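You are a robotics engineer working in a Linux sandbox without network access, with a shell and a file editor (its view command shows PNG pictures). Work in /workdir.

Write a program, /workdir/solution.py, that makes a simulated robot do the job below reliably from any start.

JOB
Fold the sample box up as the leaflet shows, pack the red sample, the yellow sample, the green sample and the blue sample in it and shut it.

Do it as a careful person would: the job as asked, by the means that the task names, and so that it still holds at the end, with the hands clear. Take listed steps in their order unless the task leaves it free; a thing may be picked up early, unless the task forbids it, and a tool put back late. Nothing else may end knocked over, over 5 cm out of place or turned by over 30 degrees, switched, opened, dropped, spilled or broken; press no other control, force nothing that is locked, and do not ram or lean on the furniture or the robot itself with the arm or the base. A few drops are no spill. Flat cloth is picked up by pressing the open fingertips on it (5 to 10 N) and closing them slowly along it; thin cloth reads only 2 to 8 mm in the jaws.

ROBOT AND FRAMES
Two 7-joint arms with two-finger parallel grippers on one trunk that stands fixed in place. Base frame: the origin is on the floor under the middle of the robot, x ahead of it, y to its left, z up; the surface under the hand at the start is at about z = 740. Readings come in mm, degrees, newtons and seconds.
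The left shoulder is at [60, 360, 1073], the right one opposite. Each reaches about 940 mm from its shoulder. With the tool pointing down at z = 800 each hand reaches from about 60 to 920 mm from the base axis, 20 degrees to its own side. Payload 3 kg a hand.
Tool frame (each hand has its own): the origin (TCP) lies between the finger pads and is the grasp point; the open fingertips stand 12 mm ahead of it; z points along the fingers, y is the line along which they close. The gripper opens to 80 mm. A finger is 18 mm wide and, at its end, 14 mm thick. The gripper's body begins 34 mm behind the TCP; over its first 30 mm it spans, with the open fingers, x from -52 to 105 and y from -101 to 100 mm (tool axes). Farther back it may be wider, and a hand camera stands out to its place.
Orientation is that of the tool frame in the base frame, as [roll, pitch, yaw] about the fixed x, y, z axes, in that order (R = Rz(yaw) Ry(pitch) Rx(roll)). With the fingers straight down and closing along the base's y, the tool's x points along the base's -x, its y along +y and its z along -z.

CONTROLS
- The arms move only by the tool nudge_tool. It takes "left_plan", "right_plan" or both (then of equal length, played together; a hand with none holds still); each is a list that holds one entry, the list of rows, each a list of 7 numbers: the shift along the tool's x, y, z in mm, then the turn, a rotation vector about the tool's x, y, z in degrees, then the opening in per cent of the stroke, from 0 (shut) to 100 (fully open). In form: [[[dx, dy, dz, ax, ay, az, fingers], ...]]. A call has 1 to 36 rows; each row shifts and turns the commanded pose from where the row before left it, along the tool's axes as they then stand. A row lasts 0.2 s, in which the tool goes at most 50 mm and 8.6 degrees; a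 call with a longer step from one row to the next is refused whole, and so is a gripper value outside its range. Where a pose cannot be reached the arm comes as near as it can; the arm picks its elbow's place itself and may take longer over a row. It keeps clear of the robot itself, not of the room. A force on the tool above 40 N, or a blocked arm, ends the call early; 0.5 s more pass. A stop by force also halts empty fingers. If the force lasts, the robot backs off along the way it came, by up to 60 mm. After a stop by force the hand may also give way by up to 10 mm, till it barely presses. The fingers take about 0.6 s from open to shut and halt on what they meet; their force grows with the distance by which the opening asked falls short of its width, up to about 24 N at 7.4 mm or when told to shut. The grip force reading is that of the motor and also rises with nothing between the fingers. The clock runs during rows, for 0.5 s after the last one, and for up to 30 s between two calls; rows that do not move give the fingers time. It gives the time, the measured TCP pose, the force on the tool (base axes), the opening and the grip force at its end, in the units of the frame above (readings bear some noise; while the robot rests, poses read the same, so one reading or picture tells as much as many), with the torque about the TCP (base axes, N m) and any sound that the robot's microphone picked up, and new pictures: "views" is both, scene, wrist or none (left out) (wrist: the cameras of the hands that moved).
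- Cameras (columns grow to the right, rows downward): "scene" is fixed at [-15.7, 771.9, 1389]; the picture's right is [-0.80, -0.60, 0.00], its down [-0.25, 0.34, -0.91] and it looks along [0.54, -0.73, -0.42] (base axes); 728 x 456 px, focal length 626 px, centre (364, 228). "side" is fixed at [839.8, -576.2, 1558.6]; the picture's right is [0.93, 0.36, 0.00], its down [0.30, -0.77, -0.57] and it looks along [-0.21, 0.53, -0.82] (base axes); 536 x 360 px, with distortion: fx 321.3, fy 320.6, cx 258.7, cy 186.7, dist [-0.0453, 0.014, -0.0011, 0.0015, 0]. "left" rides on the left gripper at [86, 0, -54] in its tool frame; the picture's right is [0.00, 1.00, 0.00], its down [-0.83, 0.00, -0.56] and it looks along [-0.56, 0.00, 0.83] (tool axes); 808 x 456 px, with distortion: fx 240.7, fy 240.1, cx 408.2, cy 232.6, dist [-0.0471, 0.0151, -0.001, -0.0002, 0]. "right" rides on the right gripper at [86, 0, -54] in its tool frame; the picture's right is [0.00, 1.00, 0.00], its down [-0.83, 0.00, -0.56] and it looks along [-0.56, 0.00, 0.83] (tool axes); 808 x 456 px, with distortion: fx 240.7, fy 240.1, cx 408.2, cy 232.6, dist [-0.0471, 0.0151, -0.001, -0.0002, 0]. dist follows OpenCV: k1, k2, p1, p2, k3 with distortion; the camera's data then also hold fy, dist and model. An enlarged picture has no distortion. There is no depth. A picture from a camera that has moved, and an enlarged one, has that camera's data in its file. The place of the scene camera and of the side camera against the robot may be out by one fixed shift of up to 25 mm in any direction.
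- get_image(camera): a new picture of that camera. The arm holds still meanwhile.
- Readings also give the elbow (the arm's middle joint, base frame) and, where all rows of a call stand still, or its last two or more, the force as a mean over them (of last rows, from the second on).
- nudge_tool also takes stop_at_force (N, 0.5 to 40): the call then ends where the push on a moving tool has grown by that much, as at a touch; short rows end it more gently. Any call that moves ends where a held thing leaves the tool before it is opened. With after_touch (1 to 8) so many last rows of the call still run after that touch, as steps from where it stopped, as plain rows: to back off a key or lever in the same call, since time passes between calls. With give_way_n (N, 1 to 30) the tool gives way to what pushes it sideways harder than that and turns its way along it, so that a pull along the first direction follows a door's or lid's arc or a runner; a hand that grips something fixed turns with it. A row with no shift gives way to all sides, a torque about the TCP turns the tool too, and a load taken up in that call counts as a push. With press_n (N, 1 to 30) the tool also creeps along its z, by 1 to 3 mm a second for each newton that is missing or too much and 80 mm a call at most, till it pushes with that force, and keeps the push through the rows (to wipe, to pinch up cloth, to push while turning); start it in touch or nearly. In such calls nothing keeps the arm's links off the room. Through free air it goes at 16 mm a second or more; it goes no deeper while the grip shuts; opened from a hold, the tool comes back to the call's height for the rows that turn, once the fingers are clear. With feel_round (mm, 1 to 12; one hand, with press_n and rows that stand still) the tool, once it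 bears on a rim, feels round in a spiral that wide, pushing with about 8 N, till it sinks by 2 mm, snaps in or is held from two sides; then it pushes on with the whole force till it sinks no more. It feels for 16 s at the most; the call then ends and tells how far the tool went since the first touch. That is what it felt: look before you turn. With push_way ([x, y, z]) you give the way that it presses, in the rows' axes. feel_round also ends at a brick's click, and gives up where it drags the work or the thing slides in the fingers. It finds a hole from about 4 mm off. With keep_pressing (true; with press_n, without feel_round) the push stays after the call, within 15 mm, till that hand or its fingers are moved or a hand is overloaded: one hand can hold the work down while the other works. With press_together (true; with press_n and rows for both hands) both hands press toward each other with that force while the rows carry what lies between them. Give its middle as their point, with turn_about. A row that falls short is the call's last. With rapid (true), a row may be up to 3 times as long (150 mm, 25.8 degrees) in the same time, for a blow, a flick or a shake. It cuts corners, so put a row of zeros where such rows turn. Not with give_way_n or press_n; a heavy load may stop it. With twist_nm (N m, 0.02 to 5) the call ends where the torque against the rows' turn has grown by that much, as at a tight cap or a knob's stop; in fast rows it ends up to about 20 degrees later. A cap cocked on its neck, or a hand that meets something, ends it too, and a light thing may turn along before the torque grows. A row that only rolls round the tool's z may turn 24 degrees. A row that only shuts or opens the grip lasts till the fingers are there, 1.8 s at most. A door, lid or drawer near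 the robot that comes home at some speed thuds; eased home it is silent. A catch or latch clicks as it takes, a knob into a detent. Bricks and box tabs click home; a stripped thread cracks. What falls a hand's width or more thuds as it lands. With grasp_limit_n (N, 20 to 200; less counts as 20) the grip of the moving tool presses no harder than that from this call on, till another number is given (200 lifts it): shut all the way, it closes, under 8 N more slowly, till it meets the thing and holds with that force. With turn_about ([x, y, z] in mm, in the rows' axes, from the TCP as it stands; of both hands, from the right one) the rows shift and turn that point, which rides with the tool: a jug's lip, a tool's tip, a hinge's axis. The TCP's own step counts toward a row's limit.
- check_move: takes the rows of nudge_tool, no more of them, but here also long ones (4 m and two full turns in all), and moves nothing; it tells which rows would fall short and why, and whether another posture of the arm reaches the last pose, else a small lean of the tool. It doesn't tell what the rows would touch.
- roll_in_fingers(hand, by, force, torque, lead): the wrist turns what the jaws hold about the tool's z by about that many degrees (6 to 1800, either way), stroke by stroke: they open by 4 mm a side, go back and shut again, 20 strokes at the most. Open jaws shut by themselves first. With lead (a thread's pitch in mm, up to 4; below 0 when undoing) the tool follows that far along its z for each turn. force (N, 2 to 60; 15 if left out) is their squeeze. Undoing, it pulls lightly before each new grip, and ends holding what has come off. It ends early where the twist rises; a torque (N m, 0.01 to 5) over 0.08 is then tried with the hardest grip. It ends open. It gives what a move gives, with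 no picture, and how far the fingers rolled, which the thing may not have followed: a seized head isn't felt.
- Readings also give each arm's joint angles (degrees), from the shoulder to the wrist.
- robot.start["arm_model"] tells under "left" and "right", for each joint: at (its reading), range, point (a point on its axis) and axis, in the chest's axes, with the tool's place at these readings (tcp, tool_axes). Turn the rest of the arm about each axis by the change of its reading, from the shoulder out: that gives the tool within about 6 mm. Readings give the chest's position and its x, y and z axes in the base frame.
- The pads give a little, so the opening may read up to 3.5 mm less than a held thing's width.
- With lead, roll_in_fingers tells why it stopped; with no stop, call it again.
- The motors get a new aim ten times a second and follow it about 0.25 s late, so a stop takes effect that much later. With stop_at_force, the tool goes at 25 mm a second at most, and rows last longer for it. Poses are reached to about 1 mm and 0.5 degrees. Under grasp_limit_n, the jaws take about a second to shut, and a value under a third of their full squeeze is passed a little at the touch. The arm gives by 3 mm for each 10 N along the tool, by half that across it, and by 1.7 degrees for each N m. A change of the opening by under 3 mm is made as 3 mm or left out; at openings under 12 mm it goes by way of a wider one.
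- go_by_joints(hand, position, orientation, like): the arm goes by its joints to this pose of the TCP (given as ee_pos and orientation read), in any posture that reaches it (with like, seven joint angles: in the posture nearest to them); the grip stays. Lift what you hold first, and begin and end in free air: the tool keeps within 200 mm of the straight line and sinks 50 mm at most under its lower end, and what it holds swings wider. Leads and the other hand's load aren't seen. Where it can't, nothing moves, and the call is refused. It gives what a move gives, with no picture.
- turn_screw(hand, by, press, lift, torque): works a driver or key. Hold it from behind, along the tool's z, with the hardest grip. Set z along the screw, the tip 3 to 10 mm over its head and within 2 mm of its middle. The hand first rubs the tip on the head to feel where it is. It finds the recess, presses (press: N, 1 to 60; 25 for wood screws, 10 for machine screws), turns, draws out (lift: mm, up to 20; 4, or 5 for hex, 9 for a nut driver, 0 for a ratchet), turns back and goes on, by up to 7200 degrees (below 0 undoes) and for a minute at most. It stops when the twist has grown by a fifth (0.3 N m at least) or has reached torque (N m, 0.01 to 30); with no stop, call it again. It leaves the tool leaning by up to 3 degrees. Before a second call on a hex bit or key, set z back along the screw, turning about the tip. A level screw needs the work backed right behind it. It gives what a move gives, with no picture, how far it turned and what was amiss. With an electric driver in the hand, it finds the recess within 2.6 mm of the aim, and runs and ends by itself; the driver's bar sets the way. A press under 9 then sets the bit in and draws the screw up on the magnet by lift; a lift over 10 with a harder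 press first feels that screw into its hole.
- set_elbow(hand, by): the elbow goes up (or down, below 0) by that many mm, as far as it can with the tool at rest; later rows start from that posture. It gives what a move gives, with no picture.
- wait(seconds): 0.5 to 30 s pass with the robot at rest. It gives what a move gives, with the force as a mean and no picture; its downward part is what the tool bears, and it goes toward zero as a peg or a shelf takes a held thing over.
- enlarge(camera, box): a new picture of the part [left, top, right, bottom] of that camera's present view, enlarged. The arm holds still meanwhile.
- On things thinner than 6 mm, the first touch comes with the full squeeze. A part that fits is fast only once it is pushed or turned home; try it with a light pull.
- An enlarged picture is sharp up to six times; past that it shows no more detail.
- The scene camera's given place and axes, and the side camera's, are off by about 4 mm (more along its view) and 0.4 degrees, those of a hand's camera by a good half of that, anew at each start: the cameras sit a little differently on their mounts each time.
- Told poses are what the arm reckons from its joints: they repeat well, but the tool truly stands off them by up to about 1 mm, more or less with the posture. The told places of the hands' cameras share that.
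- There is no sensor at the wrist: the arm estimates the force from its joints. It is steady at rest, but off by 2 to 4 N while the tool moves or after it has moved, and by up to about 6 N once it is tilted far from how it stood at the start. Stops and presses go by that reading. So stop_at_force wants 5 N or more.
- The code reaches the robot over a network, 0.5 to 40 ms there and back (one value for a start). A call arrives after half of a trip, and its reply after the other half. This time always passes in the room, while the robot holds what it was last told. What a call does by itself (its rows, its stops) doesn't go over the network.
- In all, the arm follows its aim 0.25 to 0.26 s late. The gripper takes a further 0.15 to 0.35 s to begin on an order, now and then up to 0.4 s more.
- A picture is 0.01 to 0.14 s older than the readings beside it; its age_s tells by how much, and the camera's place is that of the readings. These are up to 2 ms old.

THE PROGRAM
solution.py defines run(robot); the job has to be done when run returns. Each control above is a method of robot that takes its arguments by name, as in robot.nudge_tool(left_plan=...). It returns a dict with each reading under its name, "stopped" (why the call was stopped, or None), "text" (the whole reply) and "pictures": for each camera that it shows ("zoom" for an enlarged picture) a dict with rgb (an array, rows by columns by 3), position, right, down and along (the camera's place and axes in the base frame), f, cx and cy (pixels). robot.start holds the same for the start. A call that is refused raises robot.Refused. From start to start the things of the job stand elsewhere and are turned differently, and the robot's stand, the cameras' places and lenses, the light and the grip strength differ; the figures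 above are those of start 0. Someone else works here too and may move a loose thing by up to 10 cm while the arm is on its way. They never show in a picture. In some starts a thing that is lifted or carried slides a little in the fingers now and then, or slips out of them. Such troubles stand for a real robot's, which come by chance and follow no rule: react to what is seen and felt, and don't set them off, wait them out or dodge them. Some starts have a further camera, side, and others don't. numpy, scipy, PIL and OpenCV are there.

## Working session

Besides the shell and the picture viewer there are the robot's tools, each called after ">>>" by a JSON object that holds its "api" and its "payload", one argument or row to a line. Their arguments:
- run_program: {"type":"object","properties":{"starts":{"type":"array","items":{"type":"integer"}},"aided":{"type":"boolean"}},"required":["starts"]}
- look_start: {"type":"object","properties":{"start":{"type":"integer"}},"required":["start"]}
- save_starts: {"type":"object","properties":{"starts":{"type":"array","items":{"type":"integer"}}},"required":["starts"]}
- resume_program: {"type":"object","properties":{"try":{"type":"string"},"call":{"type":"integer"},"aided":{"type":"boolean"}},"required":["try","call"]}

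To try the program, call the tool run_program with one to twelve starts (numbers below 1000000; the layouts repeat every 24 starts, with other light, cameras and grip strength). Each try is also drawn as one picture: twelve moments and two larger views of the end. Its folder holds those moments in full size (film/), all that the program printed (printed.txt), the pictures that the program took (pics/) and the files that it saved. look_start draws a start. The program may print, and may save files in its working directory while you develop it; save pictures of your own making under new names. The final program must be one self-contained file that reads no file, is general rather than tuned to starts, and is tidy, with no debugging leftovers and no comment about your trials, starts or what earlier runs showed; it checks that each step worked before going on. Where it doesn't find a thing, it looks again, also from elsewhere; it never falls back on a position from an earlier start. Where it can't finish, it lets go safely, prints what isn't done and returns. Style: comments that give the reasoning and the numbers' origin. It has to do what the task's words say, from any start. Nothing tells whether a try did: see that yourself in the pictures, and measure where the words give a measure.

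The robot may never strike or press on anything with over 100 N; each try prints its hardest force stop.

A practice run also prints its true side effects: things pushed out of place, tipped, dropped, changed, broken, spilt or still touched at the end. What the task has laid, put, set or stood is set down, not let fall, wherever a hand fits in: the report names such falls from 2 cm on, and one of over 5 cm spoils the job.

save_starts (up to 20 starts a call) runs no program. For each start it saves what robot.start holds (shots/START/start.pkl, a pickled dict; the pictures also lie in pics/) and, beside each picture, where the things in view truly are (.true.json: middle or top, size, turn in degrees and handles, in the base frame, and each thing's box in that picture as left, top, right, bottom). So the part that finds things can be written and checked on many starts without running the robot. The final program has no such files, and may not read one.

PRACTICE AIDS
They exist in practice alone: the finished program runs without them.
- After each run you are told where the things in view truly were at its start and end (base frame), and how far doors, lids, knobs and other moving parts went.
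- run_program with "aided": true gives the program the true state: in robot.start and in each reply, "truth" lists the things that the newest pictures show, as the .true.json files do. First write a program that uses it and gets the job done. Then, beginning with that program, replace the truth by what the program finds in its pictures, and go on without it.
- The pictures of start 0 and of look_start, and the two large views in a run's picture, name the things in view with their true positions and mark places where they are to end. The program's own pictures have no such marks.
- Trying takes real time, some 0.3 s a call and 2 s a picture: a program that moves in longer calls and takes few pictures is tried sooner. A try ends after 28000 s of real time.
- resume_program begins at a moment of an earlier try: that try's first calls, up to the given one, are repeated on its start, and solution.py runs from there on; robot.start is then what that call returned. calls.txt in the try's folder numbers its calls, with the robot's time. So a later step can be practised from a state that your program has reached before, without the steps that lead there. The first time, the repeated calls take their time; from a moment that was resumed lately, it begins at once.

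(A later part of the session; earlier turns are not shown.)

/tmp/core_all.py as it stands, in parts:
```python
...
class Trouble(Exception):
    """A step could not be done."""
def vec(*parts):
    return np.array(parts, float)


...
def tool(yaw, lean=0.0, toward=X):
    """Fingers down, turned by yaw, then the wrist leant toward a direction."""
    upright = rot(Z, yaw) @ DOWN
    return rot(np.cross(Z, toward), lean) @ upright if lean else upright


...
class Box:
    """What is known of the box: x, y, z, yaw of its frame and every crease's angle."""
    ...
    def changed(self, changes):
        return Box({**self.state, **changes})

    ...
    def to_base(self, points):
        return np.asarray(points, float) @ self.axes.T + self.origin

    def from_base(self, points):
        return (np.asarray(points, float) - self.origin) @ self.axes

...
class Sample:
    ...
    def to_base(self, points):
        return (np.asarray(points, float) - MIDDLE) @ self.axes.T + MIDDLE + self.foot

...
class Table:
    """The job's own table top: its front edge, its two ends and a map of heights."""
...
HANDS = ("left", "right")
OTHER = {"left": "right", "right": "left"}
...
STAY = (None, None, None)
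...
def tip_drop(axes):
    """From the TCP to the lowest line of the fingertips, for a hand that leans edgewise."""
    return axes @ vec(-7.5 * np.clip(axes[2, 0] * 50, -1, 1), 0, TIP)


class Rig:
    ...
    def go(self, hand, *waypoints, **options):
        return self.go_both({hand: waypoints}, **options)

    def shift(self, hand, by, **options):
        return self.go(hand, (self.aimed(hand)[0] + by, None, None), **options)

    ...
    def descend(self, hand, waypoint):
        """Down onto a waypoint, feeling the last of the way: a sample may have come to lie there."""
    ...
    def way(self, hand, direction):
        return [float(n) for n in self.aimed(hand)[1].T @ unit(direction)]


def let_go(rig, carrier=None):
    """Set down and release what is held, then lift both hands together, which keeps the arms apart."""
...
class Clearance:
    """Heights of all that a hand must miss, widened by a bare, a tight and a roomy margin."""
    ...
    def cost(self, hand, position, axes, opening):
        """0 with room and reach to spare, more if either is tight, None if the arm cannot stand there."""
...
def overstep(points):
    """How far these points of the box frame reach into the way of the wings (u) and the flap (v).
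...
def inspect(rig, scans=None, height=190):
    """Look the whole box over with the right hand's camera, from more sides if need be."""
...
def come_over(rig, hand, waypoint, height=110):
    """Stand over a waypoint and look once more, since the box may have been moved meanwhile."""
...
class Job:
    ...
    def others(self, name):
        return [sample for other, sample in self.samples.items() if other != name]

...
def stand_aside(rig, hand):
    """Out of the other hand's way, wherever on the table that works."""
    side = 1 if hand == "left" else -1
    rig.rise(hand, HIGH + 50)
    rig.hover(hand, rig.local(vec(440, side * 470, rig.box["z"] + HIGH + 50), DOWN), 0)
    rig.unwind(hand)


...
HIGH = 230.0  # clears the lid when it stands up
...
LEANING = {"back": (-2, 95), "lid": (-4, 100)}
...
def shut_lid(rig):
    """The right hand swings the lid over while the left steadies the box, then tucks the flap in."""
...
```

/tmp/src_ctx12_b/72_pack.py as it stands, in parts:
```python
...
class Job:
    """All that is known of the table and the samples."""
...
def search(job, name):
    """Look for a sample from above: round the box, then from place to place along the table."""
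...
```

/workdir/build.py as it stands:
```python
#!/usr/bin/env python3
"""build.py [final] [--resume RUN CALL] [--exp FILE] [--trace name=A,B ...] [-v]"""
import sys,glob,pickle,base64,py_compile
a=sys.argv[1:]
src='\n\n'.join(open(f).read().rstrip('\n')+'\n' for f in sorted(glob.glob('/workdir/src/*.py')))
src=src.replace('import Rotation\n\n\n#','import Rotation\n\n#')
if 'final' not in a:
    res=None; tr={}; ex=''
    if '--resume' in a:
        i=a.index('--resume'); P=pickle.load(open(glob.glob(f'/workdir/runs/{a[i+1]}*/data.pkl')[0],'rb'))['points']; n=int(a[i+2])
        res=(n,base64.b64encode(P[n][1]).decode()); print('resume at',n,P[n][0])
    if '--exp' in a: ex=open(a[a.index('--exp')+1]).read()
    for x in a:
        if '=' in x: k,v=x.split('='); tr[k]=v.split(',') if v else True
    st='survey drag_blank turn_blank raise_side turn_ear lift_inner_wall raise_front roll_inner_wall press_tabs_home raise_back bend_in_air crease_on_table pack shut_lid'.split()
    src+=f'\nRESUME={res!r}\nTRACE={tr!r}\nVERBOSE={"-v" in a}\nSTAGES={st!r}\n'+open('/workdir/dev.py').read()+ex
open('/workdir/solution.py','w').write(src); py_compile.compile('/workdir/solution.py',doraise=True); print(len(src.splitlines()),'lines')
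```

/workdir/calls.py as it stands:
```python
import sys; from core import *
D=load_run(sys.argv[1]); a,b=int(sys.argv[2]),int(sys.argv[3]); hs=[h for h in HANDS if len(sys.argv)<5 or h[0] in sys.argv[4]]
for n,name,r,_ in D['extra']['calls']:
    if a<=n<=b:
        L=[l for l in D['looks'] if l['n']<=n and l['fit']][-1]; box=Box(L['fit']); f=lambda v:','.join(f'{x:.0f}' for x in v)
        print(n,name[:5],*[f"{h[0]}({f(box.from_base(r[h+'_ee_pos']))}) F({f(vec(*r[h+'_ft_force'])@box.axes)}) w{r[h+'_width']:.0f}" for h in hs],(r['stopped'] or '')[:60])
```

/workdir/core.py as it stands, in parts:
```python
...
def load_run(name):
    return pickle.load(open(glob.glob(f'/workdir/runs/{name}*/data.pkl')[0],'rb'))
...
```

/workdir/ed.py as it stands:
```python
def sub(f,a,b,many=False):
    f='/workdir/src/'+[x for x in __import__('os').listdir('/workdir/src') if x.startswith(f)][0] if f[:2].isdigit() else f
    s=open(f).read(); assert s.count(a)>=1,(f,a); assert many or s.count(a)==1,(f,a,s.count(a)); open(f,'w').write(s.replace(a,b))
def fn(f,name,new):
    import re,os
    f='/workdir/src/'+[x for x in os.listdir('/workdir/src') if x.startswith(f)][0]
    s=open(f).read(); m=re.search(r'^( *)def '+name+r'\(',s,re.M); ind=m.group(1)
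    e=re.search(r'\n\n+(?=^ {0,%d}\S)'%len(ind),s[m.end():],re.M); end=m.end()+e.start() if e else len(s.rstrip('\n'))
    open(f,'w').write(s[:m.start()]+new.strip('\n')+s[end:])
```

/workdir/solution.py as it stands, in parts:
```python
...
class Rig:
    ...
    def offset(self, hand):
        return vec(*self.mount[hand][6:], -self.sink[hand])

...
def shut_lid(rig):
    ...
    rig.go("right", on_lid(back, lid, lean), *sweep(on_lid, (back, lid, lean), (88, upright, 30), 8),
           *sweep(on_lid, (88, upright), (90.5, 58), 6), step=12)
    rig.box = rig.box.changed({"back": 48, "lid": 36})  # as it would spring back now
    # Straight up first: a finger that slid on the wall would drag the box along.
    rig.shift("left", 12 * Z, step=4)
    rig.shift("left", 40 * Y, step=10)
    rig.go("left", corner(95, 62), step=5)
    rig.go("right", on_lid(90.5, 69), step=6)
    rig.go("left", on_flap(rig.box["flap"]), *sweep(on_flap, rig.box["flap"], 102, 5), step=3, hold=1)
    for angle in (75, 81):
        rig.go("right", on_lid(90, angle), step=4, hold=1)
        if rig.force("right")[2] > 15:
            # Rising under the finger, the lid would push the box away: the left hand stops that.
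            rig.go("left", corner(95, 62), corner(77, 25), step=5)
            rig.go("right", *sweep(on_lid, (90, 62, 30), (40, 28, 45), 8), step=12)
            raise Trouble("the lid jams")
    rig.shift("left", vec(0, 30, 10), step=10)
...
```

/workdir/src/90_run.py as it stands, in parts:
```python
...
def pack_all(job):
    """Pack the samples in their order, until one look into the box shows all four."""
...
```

View /workdir/runs/085_start54/film.png

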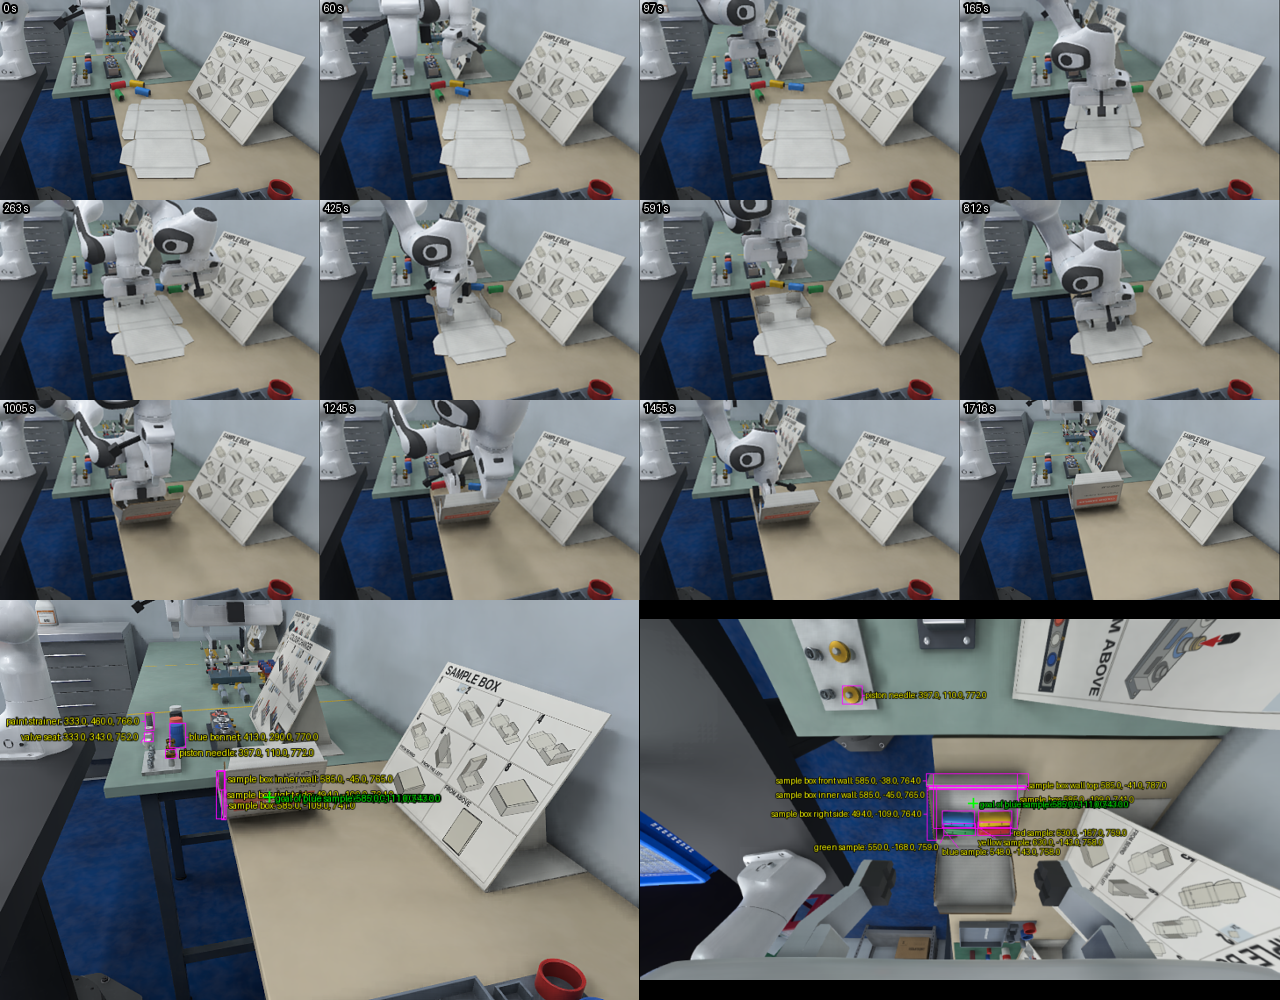

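```bash
cd /workdir && python3 - <<'E'
from core import *
D=load_run('085_start54')
L=[l for l in D['looks'] if l['fit']][0]; box=Box(L['fit']); print({k:round(box[k],1) for k in('x','y','yaw')}, L['truth']['x'],L['truth']['y'])
f=lambda v:','.join(f'{x:.0f}' for x in v)
for n,name,r,_ in D['extra']['calls']:
    if 750<=n<=780: print(n,name[:5],*[f"{h[0]}({f(box.from_base(r[h+'_ee_pos']))}) o({f(r[h+'_orientation'])}) F({f(vec(*r[h+'_ft_force'])@box.axes)}) w{r[h+'_width']:.0f}" for h in HANDS],(r['stopped'] or '')[:60])
for s in D['extra']['sees']:
    if s['n']<=778 and s['truth']: print(s['n'],s['name'],s['truth']['centre'],s['truth']['yaw'],s['fit'],s['ok'])
for l in D['looks'][:5]: print(l['n'],l['truth']['x'],l['truth']['y'],l['truth']['back'],l['truth']['lid'],l['fit'] and (round(l['fit']['x']),round(l['fit']['y'])))
E
sed -n '750,782p' runs/085_start54/calls.txt | cut -c1-160
```

```text
{'x': np.float64(595.1), 'y': np.float64(-224.3), 'yaw': np.float64(-0.0)} 596.0 -225.0
750 nudge l(3,106,70) o(180,25,90) F(2,2,-1) w80 r(0,-2,108) o(-180,30,-90) F(-0,2,3) w0 
751 nudge l(3,106,70) o(180,25,90) F(1,2,-1) w80 r(0,5,97) o(-180,30,-90) F(-4,-1,14) w0 
752 nudge l(3,71,61) o(180,25,90) F(2,7,-4) w80 r(1,5,97) o(-180,30,-90) F(-3,-1,14) w0 
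753 nudge l(3,72,60) o(180,25,90) F(4,8,-6) w80 r(1,5,97) o(-180,30,-90) F(-9,-6,31) w0 
754 nudge l(3,88,33) o(180,25,90) F(4,0,-1) w80 r(0,9,86) o(180,30,-90) F(-1,2,4) w0 
755 nudge l(3,88,33) o(180,25,90) F(3,1,-1) w80 r(0,-162,124) o(180,45,-90) F(1,2,-0) w0 
756 nudge l(3,88,150) o(180,25,90) F(2,2,-2) w80 r(0,-163,241) o(180,45,-90) F(-0,2,1) w0 
757 nudge l(3,148,149) o(180,25,90) F(2,1,-2) w80 r(0,-224,240) o(180,45,-90) F(-0,4,0) w0 
758 nudge l(3,148,149) o(180,25,90) F(2,1,-2) w80 r(0,-224,240) o(180,45,-90) F(-0,4,0) w0 
759 nudge l(-72,327,259) o(-180,-0,-179) F(2,-2,0) w80 r(0,-224,240) o(180,45,-90) F(1,3,3) w0 
760 nudge l(-72,327,260) o(-180,-0,-180) F(2,1,0) w80 r(-20,-54,230) o(180,0,-180) F(-0,-0,2) w80 
762 nudge l(-72,327,260) o(-180,-0,-180) F(2,0,0) w80 r(-20,-55,230) o(-180,0,-90) F(0,1,2) w80 
764 nudge l(-73,327,279) o(-180,-0,-180) F(1,1,-1) w80 r(-20,-55,230) o(-180,0,-90) F(-0,2,1) w80 
765 nudge l(-154,696,280) o(-180,0,-180) F(1,-1,-1) w80 r(-20,-55,230) o(-180,0,-90) F(-0,0,-1) w80 
766 nudge l(-154,695,280) o(-180,0,-180) F(2,-0,-2) w80 r(41,-26,230) o(-180,0,-90) F(-1,-1,1) w0 
768 nudge l(-154,695,280) o(-180,0,-180) F(1,0,-2) w80 r(41,-26,62) o(-180,0,-90) F(1,-0,4) w0 
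769 nudge l(-154,695,280) o(-180,0,-180) F(2,0,-2) w80 r(41,-25,45) o(180,-0,-90) F(-0,-0,3) w0 
770 nudge l(-154,695,280) o(-180,0,-180) F(2,0,-2) w80 r(41,-25,40) o(-180,-0,-90) F(-0,1,4) w0 
771 nudge l(-154,695,280) o(-180,0,-180) F(2,0,-2) w80 r(33,-25,37) o(-180,-0,-90) F(2,-2,6) w0 
772 nudge l(-154,695,280) o(-180,0,-180) F(2,-0,-2) w80 r(32,-25,109) o(180,-0,-90) F(-1,0,0) w0 
773 nudge l(-154,695,280) o(-180,0,-180) F(2,-0,-2) w80 r(32,-25,108) o(180,-0,-90) F(-1,0,0) w0 
774 nudge l(-72,332,260) o(-180,0,-180) F(2,-1,-2) w80 r(31,-25,108) o(180,-0,-90) F(-0,1,0) w0 
775 nudge l(-73,332,260) o(-180,0,-180) F(2,1,-1) w80 r(-21,-51,229) o(180,0,180) F(2,0,2) w80 
777 nudge l(-73,332,260) o(-180,0,-180) F(2,1,-1) w80 r(-21,-50,229) o(-180,0,-90) F(-1,1,1) w80 
779 nudge l(-73,331,280) o(-180,0,-180) F(0,0,-0) w80 r(-21,-50,229) o(-180,0,-90) F(-1,0,0) w80 
780 nudge l(-155,695,279) o(-180,0,-180) F(2,0,-1) w80 r(-21,-50,229) o(-180,0,-90) F(0,-0,2) w80 
763 red [641.0, -250.0, 758.0] 180.0 (array([ 638.61, -249.38,  742.9 ]), np.float64(0.7)) True
763 yellow [639.0, -205.0, 758.0] 180.0 (array([ 636.98, -205.1 ,  742.9 ]), np.float64(0.0)) True
763 green [560.0, -250.0, 758.0] -180.0 (array([ 557.84, -249.26,  742.9 ]), np.float64(-3.0)) True
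763 blue [555.0, -206.0, 758.0] 180.0 (array([ 553.36, -203.55,  742.9 ]), np.float64(-1.4)) True
778 red [630.0, -167.0, 759.0] -176.0 (array([ 627.14, -166.57,  742.9 ]), np.float64(4.4)) True
778 yellow [630.0, -143.0, 758.0] -176.0 (array([ 628.29, -142.9 ,  742.9 ]), np.float64(4.6)) True
778 green [550.0, -168.0, 759.0] 176.0 (array([ 547.66, -165.21,  742.9 ]), np.float64(172.0)) True
778 blue [548.0, -143.0, 758.0] 176.0 (array([ 545.85, -142.08,  742.9 ]), np.float64(-4.6)) True
741 596.0 -227.0 45.1 0.5 None
763 596.0 -225.0 47.4 38.9 (595, -224)
767 596.0 -225.0 47.4 38.9 (595, -224)
778 585.0 -109.0 32.9 28.8 (583, -109)
750 1514.0 s nudge_tool
751 1515.1 s nudge_tool
752 1519.2 s nudge_tool
753 1520.5 s nudge_tool
754 1524.5 s nudge_tool
755 1528.6 s nudge_tool
756 1530.7 s nudge_tool
757 1532.8 s nudge_tool
758 1533.5 s nudge_tool
759 1537.7 s nudge_tool
760 1542.7 s nudge_tool
761 1542.7 s get_image
762 1546.1 s nudge_tool
763 1546.1 s get_image
764 1558.8 s nudge_tool
765 1561.5 s nudge_tool
766 1563.3 s nudge_tool
767 1563.4 s get_image
768 1565.5 s nudge_tool
769 1567.4 s nudge_tool
770 1569.3 s nudge_tool
771 1570.9 s nudge_tool
772 1572.8 s nudge_tool
773 1573.5 s nudge_tool
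774 1577.0 s nudge_tool
775 1580.7 s nudge_tool
776 1580.7 s get_image
777 1584.1 s nudge_tool
778 1584.1 s get_image
779 1607.2 s nudge_tool
780 1609.9 s nudge_tool
781 1613.6 s nudge_tool
782 1613.6 s get_image
```

```bash
cd /workdir && sed -n '/^def tool/,/^def /p' src/10* && python3 - <<'E'
from ed import *
fn('72','draw_in','''
def draw_in(job, name):
    """Drag a sample that lies too near a wall for the jaws away from it, by the fingertips on its back."""
    rig, corners = job.rig, job.corners(name)
    clearance = Clearance(job.table, rig.box, job.others(name))
    inward = -np.sign(overstep(corners))
    top = vec(*corners.mean(0)[:2], corners[:, 2].max()) + 3 * inward
    # Leaning, a hand gets under the flap of a lid that stands upright.
    stances = [(top - tip_drop(axes), axes, 0) for yaw in range(0, 360, 90) for axes in (tool(yaw), tool(yaw, 18, Y))]
    ways = [(clearance.cost(hand, rig.box.to_base(stance[0]), rig.box.axes @ stance[1], 0), hand, stance)
            for stance in stances for hand in HANDS]
    ways = [way for way in ways if way[0] is not None]
    if not ways:
        return
    _, hand, (position, axes, _) = min(ways, key=lambda way: way[0])
    back = position - 130 * axes[:, 2], axes, 0
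    stand_aside(rig, OTHER[hand])
    come_over(rig, hand, back, HIGH)
    try:
        rig.go(hand, back, (position - 40 * axes[:, 2], axes, 0), step=20)
        rig.descend(hand, (position + Z, axes, 0))
        press = {"press_n": 6, "push_way": rig.way(hand, -Z)}
        rig.go(hand, STAY, hold=6, keep_pressing=True, **press)
        rig.shift(hand, 6 * inward - overstep(corners), step=2, **press)
    except Trouble as trouble:
        print(f"drawing the {name} sample off the wall: {trouble}")
    rig.shift(hand, 15 * Z, step=5)
    rig.go(hand, back, step=12)
''')
E
cat > /tmp/t3.py <<'E'
import sys; sys.path.insert(0,'/workdir')
from core import *
import zlib
D=load_run('085_start54')
d=pickle.loads(zlib.decompress(D['points'][763][1]))
t=Table.__new__(Table); t.__dict__.update(d['table'])
for ch in ({},{'back':45,'lid':1},{'back':50,'lid':45}):
  box=Box(d['box']).changed(ch); print(ch)
  for u,v in ((45,-25),(45,-38),(-45,-25),(45,21),(-50,42),(50,42),(50,-54),(70,0)):
    cl=Clearance(t,box,[]); top=vec(u,v,34)
    out=[]
    for yaw in range(0,360,90):
        for lean in (0,18):
            axes=tool(yaw,lean,Y)
            for h in HANDS:
                c=cl.cost(h,box.to_base(top-tip_drop(axes)),box.axes@axes,0)
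                if c is not None: out.append(f'{h[0]}{yaw}/{lean}:{c}')
    print(' ',u,v,*out)
E
python3 /tmp/t3.py
```

```text
def tool(yaw, lean=0.0, toward=X):
    """Fingers down, turned by yaw, then the wrist leant toward a direction."""
    upright = rot(Z, yaw) @ DOWN
    return rot(np.cross(Z, toward), lean) @ upright if lean else upright


def lattice(*ranges):
{}
  45 -25
  45 -38
  -45 -25 l270/18:3
  45 21 l0/18:0 r0/18:0 r90/18:3 l180/18:0 r180/18:0 l270/18:0
  -50 42 l0/0:3 r0/0:3 l0/18:3 r0/18:3 r90/18:0 l180/0:3 r180/0:3 l180/18:3 r180/18:3 l270/0:3 l270/18:0
  50 42 r0/0:3 l0/18:3 r0/18:3 r90/18:0 r180/0:3 l180/18:3 r180/18:3 l270/18:0
  50 -54
  70 0
{'back': 45, 'lid': 1}
  45 -25 r0/18:3 r90/0:0 r90/18:0 r180/18:3
  45 -38 r90/0:0 r90/18:3
  -45 -25 l0/0:7 r0/0:3 l0/18:3 r0/18:3 r90/0:0 r90/18:0 l180/0:7 r180/0:3 l180/18:3 r180/18:3 l270/0:4 l270/18:0
  45 21 r0/0:0 l0/18:0 r0/18:0 r90/0:0 r90/18:0 r180/0:0 l180/18:0 r180/18:0 l270/18:0
  -50 42 l0/0:3 r0/0:3 l0/18:3 r0/18:3 r90/0:3 r90/18:0 l180/0:3 r180/0:3 l180/18:3 r180/18:3 l270/0:3 l270/18:0
  50 42 r0/0:3 l0/18:3 r0/18:3 r90/0:3 r90/18:0 r180/0:3 l180/18:3 r180/18:3 l270/18:0
  50 -54
  70 0 r0/0:3 r0/18:3 r180/0:3 r180/18:3
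{'back': 50, 'lid': 45}
  45 -25
  45 -38
  -45 -25
  45 21 l270/18:0
  -50 42 l0/18:3 r0/18:3 l180/18:3 r180/18:3 l270/0:3 l270/18:0
  50 42 l0/18:3 r0/18:3 l180/18:3 r180/18:3 l270/18:0
  50 -54
  70 0
```

```bash
cd /workdir && python3 - <<'E'
from ed import *
import re
old=open('/tmp/src_ctx12_b/72_pack.py').read()
m=re.search(r'^def draw_in.*?(?=\n\n\ndef )',old,re.S|re.M)
fn('72','draw_in',m.group(0))
fn('90','shut','''
def shut(job):
    """Shut the lid until it is seen to stay so, within 8 degrees of level."""
    rig = job.rig
    for _ in range(4):
        try:
            shut_lid(rig)
        except Trouble as trouble:
            print(f"shutting the lid: {trouble}")
            let_go(rig)
        inspect(rig, LEANING, HIGH)
        if rig.box["back"] > 80 and rig.box["back"] + rig.box["lid"] > 172:
            return
    raise Trouble("the lid does not stay shut")
''')
E
diff /tmp/src_ctx12_b/72_pack.py src/72_pack.py
cat > /tmp/e8.py <<'E'
def experiment(robot):
    job=Job(robot); rig=job.rig
    pack_all(job)
    print({n:rig.box.from_base(s.foot).round(1) for n,s in job.samples.items()})
    _f=Rig.force; st={'n':0}
    def force(s,hand):
        F=_f(s,hand)
        if hand=='right' and s.box['lid']==36 and not st['n']: st['n']=1; return F+20*Z
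        return F
    Rig.force=force
    shut(job)
    print('shut done')
E
./build.py --exp /tmp/e8.py --resume 084_start54 738
```

```text
resume at 738 shut_lid
2446 lines
```

>>> {"api": "resume_program", "payload": {
  "try": "084_start54",
  "call": 738,
  "aided": true
}}

```text
start 54: the program ran to its end; ended at 1771 s after 121 calls; force stops 0; side effects: none; picture: runs/086_start54/film.png
truly, at the start (base frame, mm): sample box middle [663.0, -309.0, 741.0], turned 165.0 degrees; red sample middle [542.0, 30.0, 755.0], turned -165.0 degrees; sample box inside top [663.0, -310.0, 743.0], turned 165.0 degrees; yellow sample middle [631.0, 20.0, 755.0], turned -38.0 degrees; green sample middle [535.0, -83.0, 755.0], turned -81.0 degrees; blue sample middle [639.0, -72.0, 755.0], turned 135.0 degrees; piston needle middle [397.0, 110.0, 772.0], turned 90.0 degrees; piston needle middle [397.0, 160.0, 772.0], turned 90.0 degrees; sample box right back ear middle [529.0, -370.0, 741.0], turned to 0.0 degrees (shut 90.0, open 0.0); sample box right side middle [553.0, -279.0, 741.0], turned to 0.0 degrees (shut 90.0, open 0.0); valve spring middle [349.0, 110.0, 760.0], turned 90.0 degrees; piston needle middle [397.0, 210.0, 772.0], turned 90.0 degrees; valve spring middle [349.0, 160.0, 760.0], turned 90.0 degrees; needle stand middle [373.0, 160.0, 757.0], turned -90.0 degrees; sample box right lid wing middle [515.0, -462.0, 741.0], turned to 0.0 degrees (shut 90.0, open 0.0); sample box right front ear middle [577.0, -186.0, 741.0], turned to -0.0 degrees (shut 90.0, open 0.0)
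truly, at the end (base frame, mm): sample box middle [598.0, -223.0, 741.0], turned -180.0 degrees; red sample middle [638.0, -247.0, 758.0], turned 180.0 degrees; yellow sample middle [641.0, -201.0, 758.0], turned 180.0 degrees; green sample middle [562.0, -248.0, 758.0], turned -180.0 degrees; blue sample middle [556.0, -201.0, 758.0], turned 180.0 degrees; sample box lid flap middle [598.0, -299.0, 913.0], turned to 72.4 degrees (shut 90.0, open 0.0); sample box lid middle [598.0, -321.0, 842.0], turned to 44.6 degrees (shut 90.0, open 0.0); sample box right lid wing middle [512.0, -304.0, 844.0], turned to 93.8 degrees (shut 90.0, open 0.0); sample box left lid wing middle [683.0, -304.0, 844.0], turned to 96.2 degrees (shut 90.0, open 0.0); sample box right back ear middle [532.0, -291.0, 764.0], turned to 89.2 degrees (shut 90.0, open 0.0); sample box back wall middle [598.0, -309.0, 758.0], turned to 48.6 degrees (shut 90.0, open 0.0); sample box wall top middle [598.0, -154.0, 787.0], turned to 81.2 degrees (shut 90.0, open 0.0); sample box right side middle [507.0, -223.0, 764.0], turned to 90.6 degrees (shut 90.0, open 0.0); sample box left back ear middle [664.0, -291.0, 764.0], turned to 89.1 degrees (shut 90.0, open 0.0); sample box inner wall middle [598.0, -158.0, 765.0], turned to 97.7 degrees (shut 90.0, open 0.0); sample box left side middle [689.0, -223.0, 764.0], turned to 90.6 degrees (shut 90.0, open 0.0)
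truly, parts that move: sample box right back ear turns from 90 (shut) to 0 (open) degrees: 0 at the start, 0 to 91.5 on the way, 89.2 at the end; sample box right side turns from 90 (shut) to 0 (open) degrees: 0 at the start, 0 to 90.6 on the way, 90.6 at the end; sample box right lid wing turns from 90 (shut) to 0 (open) degrees: 0 at the start, 0 to 94.4 on the way, 93.8 at the end; sample box right front ear turns from 90 (shut) to 0 (open) degrees: -0 at the start, -0 to 89.6 on the way, 89.6 at the end; sample box lid flap turns from 90 (shut) to 0 (open) degrees: 74.8 at the start, 60.2 to 106.5 on the way, 72.4 at the end; sample box lid turns from 90 (shut) to 0 (open) degrees: 0.5 at the start, 0.5 to 79.2 on the way, 44.6 at the end; sample box left lid wing turns from 90 (shut) to 0 (open) degrees: 96.8 at the start, 96.2 to 96.8 on the way, 96.2 at the end; sample box back wall turns from 90 (shut) to 0 (open) degrees: 45.1 at the start, 45 to 90.6 on the way, 48.6 at the end
```

```bash
cd /workdir && grep -v '^\s*$' runs/086_start54/printed.txt | cut -c1-220; python3 calls.py 086_start54 745 860 | cut -c1-130
```

```text
>> #738 pack['red'] t=1488 real=0
#753 look2 ok 434/467 0s d(-1.2,-1.1,0.0) NS86/91 BW46/45 LID1/0 FWG101/97
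>> #753 pack['yellow'] t=1514 real=30
>> #753 pack['green'] t=1514 real=30
>> #753 pack['blue'] t=1514 real=30
#759 look2 ok 434/464 0s d(-1.3,-1.2,0.1) NS85/91 BW47/45 LID0/0 FWG100/97
{'red': array([ 37.8, -21.1,   3. ]), 'yellow': array([41.1, 21.6,  3. ]), 'green': array([-37. , -21.8,   3. ]), 'blue': array([-42.3,  22.1,   3. ])}
>> #759 shut_lid t=1526 real=41
#762 look1 NONE 82/214 1s d(-1.3,-1.2,0.1) NS85/91 FWG100/97
shutting the lid: the lid jams
#784 look2 ok 360/406 7s d(-0.5,1.3,0.1) NS86/91 BW51/51 LID42/42 FWG100/97
>> #784 shut_lid t=1585 real=141
#787 look1 NONE 66/184 1s d(-0.5,1.3,0.1) NS86/91 FWG100/97
shutting the lid: the lid jams
#809 look2 ok 365/441 7s d(-0.6,1.1,0.1) NS86/91 NBE93/89 FBE93/89 BW48/48 LID43/43 FWG100/97
>> #809 shut_lid t=1647 real=243
#812 look1 NONE 76/190 2s d(-0.6,1.1,0.1) NS86/91 NBE93/89 FBE93/89 FWG100/97
shutting the lid: the lid jams
#834 look2 ok 359/419 6s d(-1.3,0.6,-0.0) NS86/91 NBE93/89 FBE93/89 BW47/48 LID45/44 FWG100/96
>> #834 shut_lid t=1709 real=351
#837 look1 NONE 73/188 1s d(-1.3,0.6,-0.0) NS86/91 NBE93/89 FBE93/89 FWG100/96
shutting the lid: the lid jams
#859 look2 ok 361/407 7s d(-1.1,1.1,0.0) NS86/91 NBE93/89 FBE93/89 BW48/49 LID45/45 FWG100/96
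Traceback (most recent call last):
  File "solution.py", line 2404, in run
    try: (globals().get('experiment') or _run)(Spy(robot))
         ~~~~~~~~~~~~~~~~~~~~~~~~~~~~~~~~~~~~~^^^^^^^^^^^^
  File "solution.py", line 2445, in experiment
    shut(job)
    ~~~~^^^^^
  File "solution.py", line 2273, in shut
    raise Trouble("the lid does not stay shut")
<run_path>.Trouble: the lid does not stay shut
END 859 NS91 FS91 NBE89 FBE89 WT81 IW98 BW49 LID45 FL72 NW94 FWG96 |598,-223,0 y0 t0 real=456
745 nudge l(-151,700,278) F(2,0,-2) w50 r(41,-21,46) F(-2,0,5) w0 
746 nudge l(-151,700,278) F(2,0,-2) w50 r(32,-21,46) F(3,-1,6) w0 
747 nudge l(-151,700,278) F(2,1,-1) w50 r(32,-22,108) F(1,0,1) w0 
748 nudge l(-151,700,278) F(3,1,-1) w50 r(32,-22,108) F(0,-0,1) w0 
749 nudge l(-72,333,259) F(1,0,-2) w50 r(32,-21,108) F(3,0,2) w0 
750 nudge l(-72,333,259) F(2,-1,-2) w50 r(-19,-50,228) F(1,1,2) w80 
752 nudge l(-72,333,259) F(2,-1,-2) w50 r(-19,-50,228) F(0,1,1) w80 
754 nudge l(-72,333,259) F(2,-0,-1) w50 r(-20,-49,228) F(1,1,1) w80 
755 nudge l(-72,333,259) F(2,-0,-1) w50 r(-20,-49,228) F(1,1,1) w80 
756 nudge l(-72,333,259) F(2,-0,-1) w50 r(-20,-50,228) F(0,1,2) w80 
758 nudge l(-72,333,259) F(2,-0,-1) w50 r(-19,-49,228) F(1,1,0) w80 
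760 nudge l(-71,333,259) F(1,1,-1) w50 r(0,-241,229) F(1,5,2) w0 
761 nudge l(2,75,109) F(5,-0,-2) w80 r(-0,-241,228) F(-0,3,2) w0 
763 nudge l(2,74,79) F(4,-1,2) w80 r(-0,-241,228) F(-1,3,2) w0 
764 nudge l(3,76,63) F(1,1,0) w80 r(-0,-241,228) F(-1,3,2) w0 
765 nudge l(4,75,62) F(1,3,15) w80 r(-0,-241,228) F(-0,3,2) w0 
766 nudge l(4,75,62) F(-0,4,20) w80 r(-1,-241,229) F(-0,3,2) w0 
767 nudge l(4,75,62) F(-1,4,20) w80 r(-1,-236,92) F(2,2,2) w0 
768 nudge l(4,75,62) F(-1,4,19) w80 r(0,2,108) F(0,-1,2) w0 
769 nudge l(2,75,64) F(1,2,-2) w80 r(1,3,108) F(1,0,2) w0 
770 nudge l(2,116,65) F(4,2,-2) w80 r(1,2,108) F(1,1,2) w0 
771 nudge l(3,110,68) F(1,1,-2) w80 r(1,2,108) F(1,1,2) w0 
772 nudge l(3,110,69) F(2,1,-2) w80 r(-0,10,93) F(1,1,4) w0 
773 nudge l(3,75,61) F(3,5,-2) w80 r(-0,10,94) F(2,-1,5) w0 
774 nudge l(3,75,62) F(2,3,-1) w80 r(1,13,85) F(-1,1,4) w0 
775 nudge l(3,92,32) F(2,1,1) w80 r(1,13,85) F(-1,2,4) w0 
776 nudge l(3,92,32) F(2,0,-0) w80 r(-0,-159,124) F(1,4,1) w0 
777 nudge l(2,92,150) F(4,3,-2) w80 r(-0,-159,242) F(1,2,-0) w0 
778 nudge l(3,153,150) F(5,1,0) w80 r(0,-219,243) F(0,4,2) w0 
779 nudge l(2,151,150) F(4,1,0) w80 r(0,-219,243) F(0,4,2) w0 
780 nudge l(-72,331,260) F(2,1,-1) w80 r(0,-219,243) F(-0,3,1) w0 
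781 nudge l(-72,331,260) F(1,1,-0) w80 r(-19,-50,230) F(2,-1,2) w80 
783 nudge l(-72,331,260) F(1,1,-0) w80 r(-19,-50,230) F(1,2,2) w80 
785 nudge l(-73,326,260) F(1,0,-0) w80 r(1,-173,238) F(1,3,0) w0 
786 nudge l(2,74,110) F(3,1,1) w80 r(1,-174,237) F(-0,1,1) w0 
788 nudge l(2,73,80) F(2,2,-0) w80 r(1,-173,238) F(-0,2,1) w0 
789 nudge l(3,75,64) F(2,1,1) w80 r(1,-173,237) F(-0,2,1) w0 
790 nudge l(4,75,61) F(-1,4,13) w80 r(1,-173,238) F(-0,2,1) w0 
791 nudge l(4,75,61) F(-3,5,19) w80 r(0,-173,238) F(-0,2,1) w0 
792 nudge l(4,75,60) F(-3,5,20) w80 r(0,-168,143) F(0,1,2) w0 
793 nudge l(4,75,60) F(-1,4,18) w80 r(1,3,109) F(-0,0,1) w0 
794 nudge l(2,75,63) F(2,-0,-1) w80 r(1,3,109) F(-1,0,1) w0 
795 nudge l(3,115,64) F(3,2,1) w80 r(1,3,109) F(-0,0,1) w0 
796 nudge l(3,109,69) F(1,0,-0) w80 r(1,3,109) F(1,0,1) w0 
797 nudge l(3,110,69) F(1,0,-0) w80 r(1,11,94) F(0,-1,3) w0 
798 nudge l(3,74,60) F(2,5,-2) w80 r(1,10,94) F(-2,-3,6) w0 
799 nudge l(3,75,60) F(3,6,-3) w80 r(1,10,93) F(-7,-4,20) w0 
800 nudge l(4,92,32) F(1,1,-0) w80 r(1,13,85) F(-1,0,4) w0 
801 nudge l(4,92,32) F(-0,2,-0) w80 r(1,-158,124) F(1,3,2) w0 
802 nudge l(3,92,150) F(3,3,-1) w80 r(1,-158,242) F(1,2,0) w0 
803 nudge l(3,151,150) F(3,1,-0) w80 r(1,-218,242) F(1,2,0) w0 
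804 nudge l(3,151,150) F(3,2,-0) w80 r(1,-218,242) F(1,2,0) w0 
805 nudge l(-73,330,261) F(3,1,-1) w80 r(1,-218,242) F(1,2,1) w0 
806 nudge l(-72,330,261) F(1,-0,-2) w80 r(-20,-49,230) F(-1,-1,1) w80 
808 nudge l(-72,330,261) F(1,-0,-2) w80 r(-19,-49,229) F(-0,-1,0) w80 
810 nudge l(-73,330,261) F(1,1,-1) w80 r(-0,-178,235) F(0,3,1) w0 
811 nudge l(3,74,110) F(2,2,0) w80 r(-0,-178,234) F(1,1,2) w0 
813 nudge l(3,73,80) F(2,1,-1) w80 r(-0,-178,234) F(0,1,1) w0 
814 nudge l(3,75,64) F(3,1,0) w80 r(-0,-178,234) F(0,1,1) w0 
815 nudge l(3,75,61) F(-0,3,12) w79 r(-1,-178,235) F(0,1,0) w0 
816 nudge l(3,75,61) F(-2,3,18) w79 r(-1,-178,235) F(0,1,0) w0 
817 nudge l(3,74,61) F(-2,3,19) w79 r(-1,-173,139) F(1,3,2) w0 
818 nudge l(3,74,61) F(-1,3,18) w79 r(1,3,110) F(0,2,2) w0 
819 nudge l(3,75,63) F(2,1,-1) w80 r(0,3,109) F(0,2,2) w0 
820 nudge l(2,114,64) F(3,2,-1) w80 r(0,3,109) F(-0,2,2) w0 
821 nudge l(3,110,69) F(1,1,0) w80 r(0,2,109) F(0,1,2) w0 
822 nudge l(3,110,69) F(2,1,0) w80 r(1,11,94) F(1,1,3) w0 
823 nudge l(3,74,60) F(3,2,-2) w80 r(1,10,94) F(1,-1,5) w0 
824 nudge l(3,75,60) F(3,4,-4) w80 r(1,11,93) F(-6,-6,20) w0 
825 nudge l(3,91,31) F(3,-0,0) w80 r(1,13,86) F(0,2,4) w0 
826 nudge l(3,92,32) F(2,-2,-1) w80 r(0,-159,125) F(0,2,2) w0 
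827 nudge l(3,91,150) F(2,1,1) w80 r(0,-158,243) F(0,2,-0) w0 
828 nudge l(3,151,150) F(1,1,-2) w80 r(0,-219,243) F(0,4,2) w0 
829 nudge l(4,151,150) F(1,1,-2) w80 r(0,-219,243) F(0,4,2) w0 
830 nudge l(-71,331,261) F(2,-0,-1) w80 r(0,-219,243) F(2,3,1) w0 
831 nudge l(-71,331,261) F(2,-0,-1) w80 r(-21,-50,230) F(-0,-1,1) w80 
833 nudge l(-71,331,261) F(2,-0,-2) w80 r(-20,-50,230) F(-1,1,0) w80 
835 nudge l(-73,330,261) F(1,1,-2) w80 r(0,-176,236) F(1,3,1) w0 
836 nudge l(4,75,110) F(3,3,-1) w80 r(0,-176,236) F(-0,3,1) w0 
838 nudge l(4,74,79) F(4,1,-1) w80 r(0,-176,236) F(0,2,1) w0 
839 nudge l(2,75,64) F(1,2,-1) w80 r(0,-176,236) F(-0,2,2) w0 
840 nudge l(3,75,61) F(-2,3,12) w79 r(0,-176,236) F(-0,2,2) w0 
841 nudge l(3,74,61) F(-4,4,18) w79 r(0,-176,236) F(-0,2,1) w0 
842 nudge l(3,74,61) F(-4,4,18) w79 r(-0,-170,141) F(1,2,1) w0 
843 nudge l(3,74,61) F(-4,4,18) w79 r(-0,3,108) F(-1,-1,2) w0 
844 nudge l(3,75,65) F(2,1,-2) w80 r(0,3,108) F(-1,-1,2) w0 
845 nudge l(3,115,64) F(2,-0,0) w80 r(0,3,108) F(-0,-1,2) w0 
846 nudge l(3,110,69) F(1,1,-2) w80 r(0,3,108) F(-0,1,3) w0 
847 nudge l(3,110,69) F(1,1,-2) w80 r(0,10,94) F(-0,2,2) w0 
848 nudge l(3,74,60) F(1,3,-2) w80 r(0,10,94) F(-1,-0,4) w0 
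849 nudge l(3,75,60) F(3,5,-5) w80 r(1,10,93) F(-6,-5,20) w0 
850 nudge l(3,91,32) F(3,1,-1) w80 r(0,13,86) F(-1,1,4) w0 
851 nudge l(3,91,32) F(2,2,-1) w80 r(1,-159,124) F(0,4,2) w0 
852 nudge l(2,92,151) F(2,0,-0) w80 r(0,-159,243) F(-0,2,1) w0 
853 nudge l(3,151,150) F(3,1,-1) w80 r(0,-219,242) F(0,3,1) w0 
854 nudge l(3,151,150) F(2,1,-1) w80 r(0,-218,242) F(-0,2,1) w0 
855 nudge l(-73,331,261) F(3,-1,-0) w80 r(0,-219,242) F(-0,2,-0) w0 
856 nudge l(-73,331,260) F(2,0,0) w80 r(-19,-50,230) F(-0,-2,2) w80 
858 nudge l(-73,331,261) F(2,1,1) w80 r(-19,-50,230) F(-0,0,1) w80 
```

```bash
cd /workdir && cat > /tmp/e9.py <<'E'
import inspect as _insp
def experiment(robot):
    job=Job(robot); rig=job.rig
    pack_all(job)
    _f=Rig.force; st={'force':True}
    def force(s,hand):
        F=_f(s,hand)
        return F+20*Z if hand=='right' and s.box['lid']==36 and st['force'] else F
    Rig.force=force
    global TUCK
    for TUCK,st['force'] in ((102,True),(102,True),(107,True),(111,True),(107,False)):
        print('TUCK',TUCK,'left offset',rig.offset('left'))
        try: shut_lid(rig)
        except Trouble as t: print(t); let_go(rig)
        inspect(rig,LEANING,HIGH)
E
./build.py --exp /tmp/e9.py --resume 084_start54 738 shut_lid=BW,LID,FL && sed -i 's/rig.box\["flap"\], 102, 5)/rig.box["flap"], TUCK, 5)/' solution.py && grep -n "TUCK, 5" solution.py
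```

```text
resume at 738 shut_lid
2449 lines
2205:    rig.go("left", on_flap(rig.box["flap"]), *sweep(on_flap, rig.box["flap"], TUCK, 5), step=3, hold=1)
```

>>> {"api": "resume_program", "payload": {
  "try": "084_start54",
  "call": 738,
  "aided": true
}}

```text
start 54: the program ran to its end; ended at 1840 s after 146 calls; force stops 0; side effects: none; picture: runs/087_start54/film.png
truly, at the start (base frame, mm): sample box middle [663.0, -309.0, 741.0], turned 165.0 degrees; red sample middle [542.0, 30.0, 755.0], turned -165.0 degrees; sample box inside top [663.0, -310.0, 743.0], turned 165.0 degrees; yellow sample middle [631.0, 20.0, 755.0], turned -38.0 degrees; green sample middle [535.0, -83.0, 755.0], turned -81.0 degrees; blue sample middle [639.0, -72.0, 755.0], turned 135.0 degrees; piston needle middle [397.0, 110.0, 772.0], turned 90.0 degrees; piston needle middle [397.0, 160.0, 772.0], turned 90.0 degrees; sample box right back ear middle [529.0, -370.0, 741.0], turned to 0.0 degrees (shut 90.0, open 0.0); sample box right side middle [553.0, -279.0, 741.0], turned to 0.0 degrees (shut 90.0, open 0.0); valve spring middle [349.0, 110.0, 760.0], turned 90.0 degrees; piston needle middle [397.0, 210.0, 772.0], turned 90.0 degrees; valve spring middle [349.0, 160.0, 760.0], turned 90.0 degrees; needle stand middle [373.0, 160.0, 757.0], turned -90.0 degrees; sample box right lid wing middle [515.0, -462.0, 741.0], turned to 0.0 degrees (shut 90.0, open 0.0); sample box right front ear middle [577.0, -186.0, 741.0], turned to -0.0 degrees (shut 90.0, open 0.0)
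truly, at the end (base frame, mm): sample box middle [599.0, -220.0, 741.0], turned 180.0 degrees; red sample middle [638.0, -247.0, 758.0], turned 179.0 degrees; yellow sample middle [642.0, -197.0, 758.0], turned 179.0 degrees; green sample middle [562.0, -246.0, 758.0], turned -180.0 degrees; blue sample middle [557.0, -197.0, 758.0], turned 180.0 degrees; sample box lid flap middle [598.0, -281.0, 912.0], turned to 69.0 degrees (shut 90.0, open 0.0); sample box lid middle [598.0, -309.0, 843.0], turned to 47.2 degrees (shut 90.0, open 0.0); sample box right lid wing middle [512.0, -292.0, 843.0], turned to 93.1 degrees (shut 90.0, open 0.0); sample box left lid wing middle [684.0, -293.0, 843.0], turned to 95.9 degrees (shut 90.0, open 0.0); sample box right back ear middle [533.0, -288.0, 764.0], turned to 89.2 degrees (shut 90.0, open 0.0); sample box back wall middle [598.0, -306.0, 759.0], turned to 51.6 degrees (shut 90.0, open 0.0); sample box wall top middle [599.0, -151.0, 787.0], turned to 81.4 degrees (shut 90.0, open 0.0); sample box right side middle [508.0, -219.0, 764.0], turned to 90.6 degrees (shut 90.0, open 0.0); sample box inner wall middle [599.0, -155.0, 765.0], turned to 97.6 degrees (shut 90.0, open 0.0); sample box front wall middle [599.0, -148.0, 764.0], turned to 89.4 degrees (shut 90.0, open 0.0); sample box left side middle [690.0, -221.0, 764.0], turned to 90.5 degrees (shut 90.0, open 0.0)
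truly, parts that move: sample box right back ear turns from 90 (shut) to 0 (open) degrees: 0 at the start, 0 to 91.5 on the way, 89.2 at the end; sample box right side turns from 90 (shut) to 0 (open) degrees: 0 at the start, 0 to 90.6 on the way, 90.6 at the end; sample box right lid wing turns from 90 (shut) to 0 (open) degrees: 0 at the start, 0 to 94.4 on the way, 93.1 at the end; sample box right front ear turns from 90 (shut) to 0 (open) degrees: -0 at the start, -0 to 89.6 on the way, 89.6 at the end; sample box lid flap turns from 90 (shut) to 0 (open) degrees: 74.8 at the start, 60.2 to 102.6 on the way, 69 at the end; sample box lid turns from 90 (shut) to 0 (open) degrees: 0.5 at the start, 0.5 to 79.9 on the way, 47.2 at the end; sample box left lid wing turns from 90 (shut) to 0 (open) degrees: 96.8 at the start, 95.9 to 96.8 on the way, 95.9 at the end; sample box back wall turns from 90 (shut) to 0 (open) degrees: 45.1 at the start, 45 to 90.6 on the way, 51.6 at the end
```

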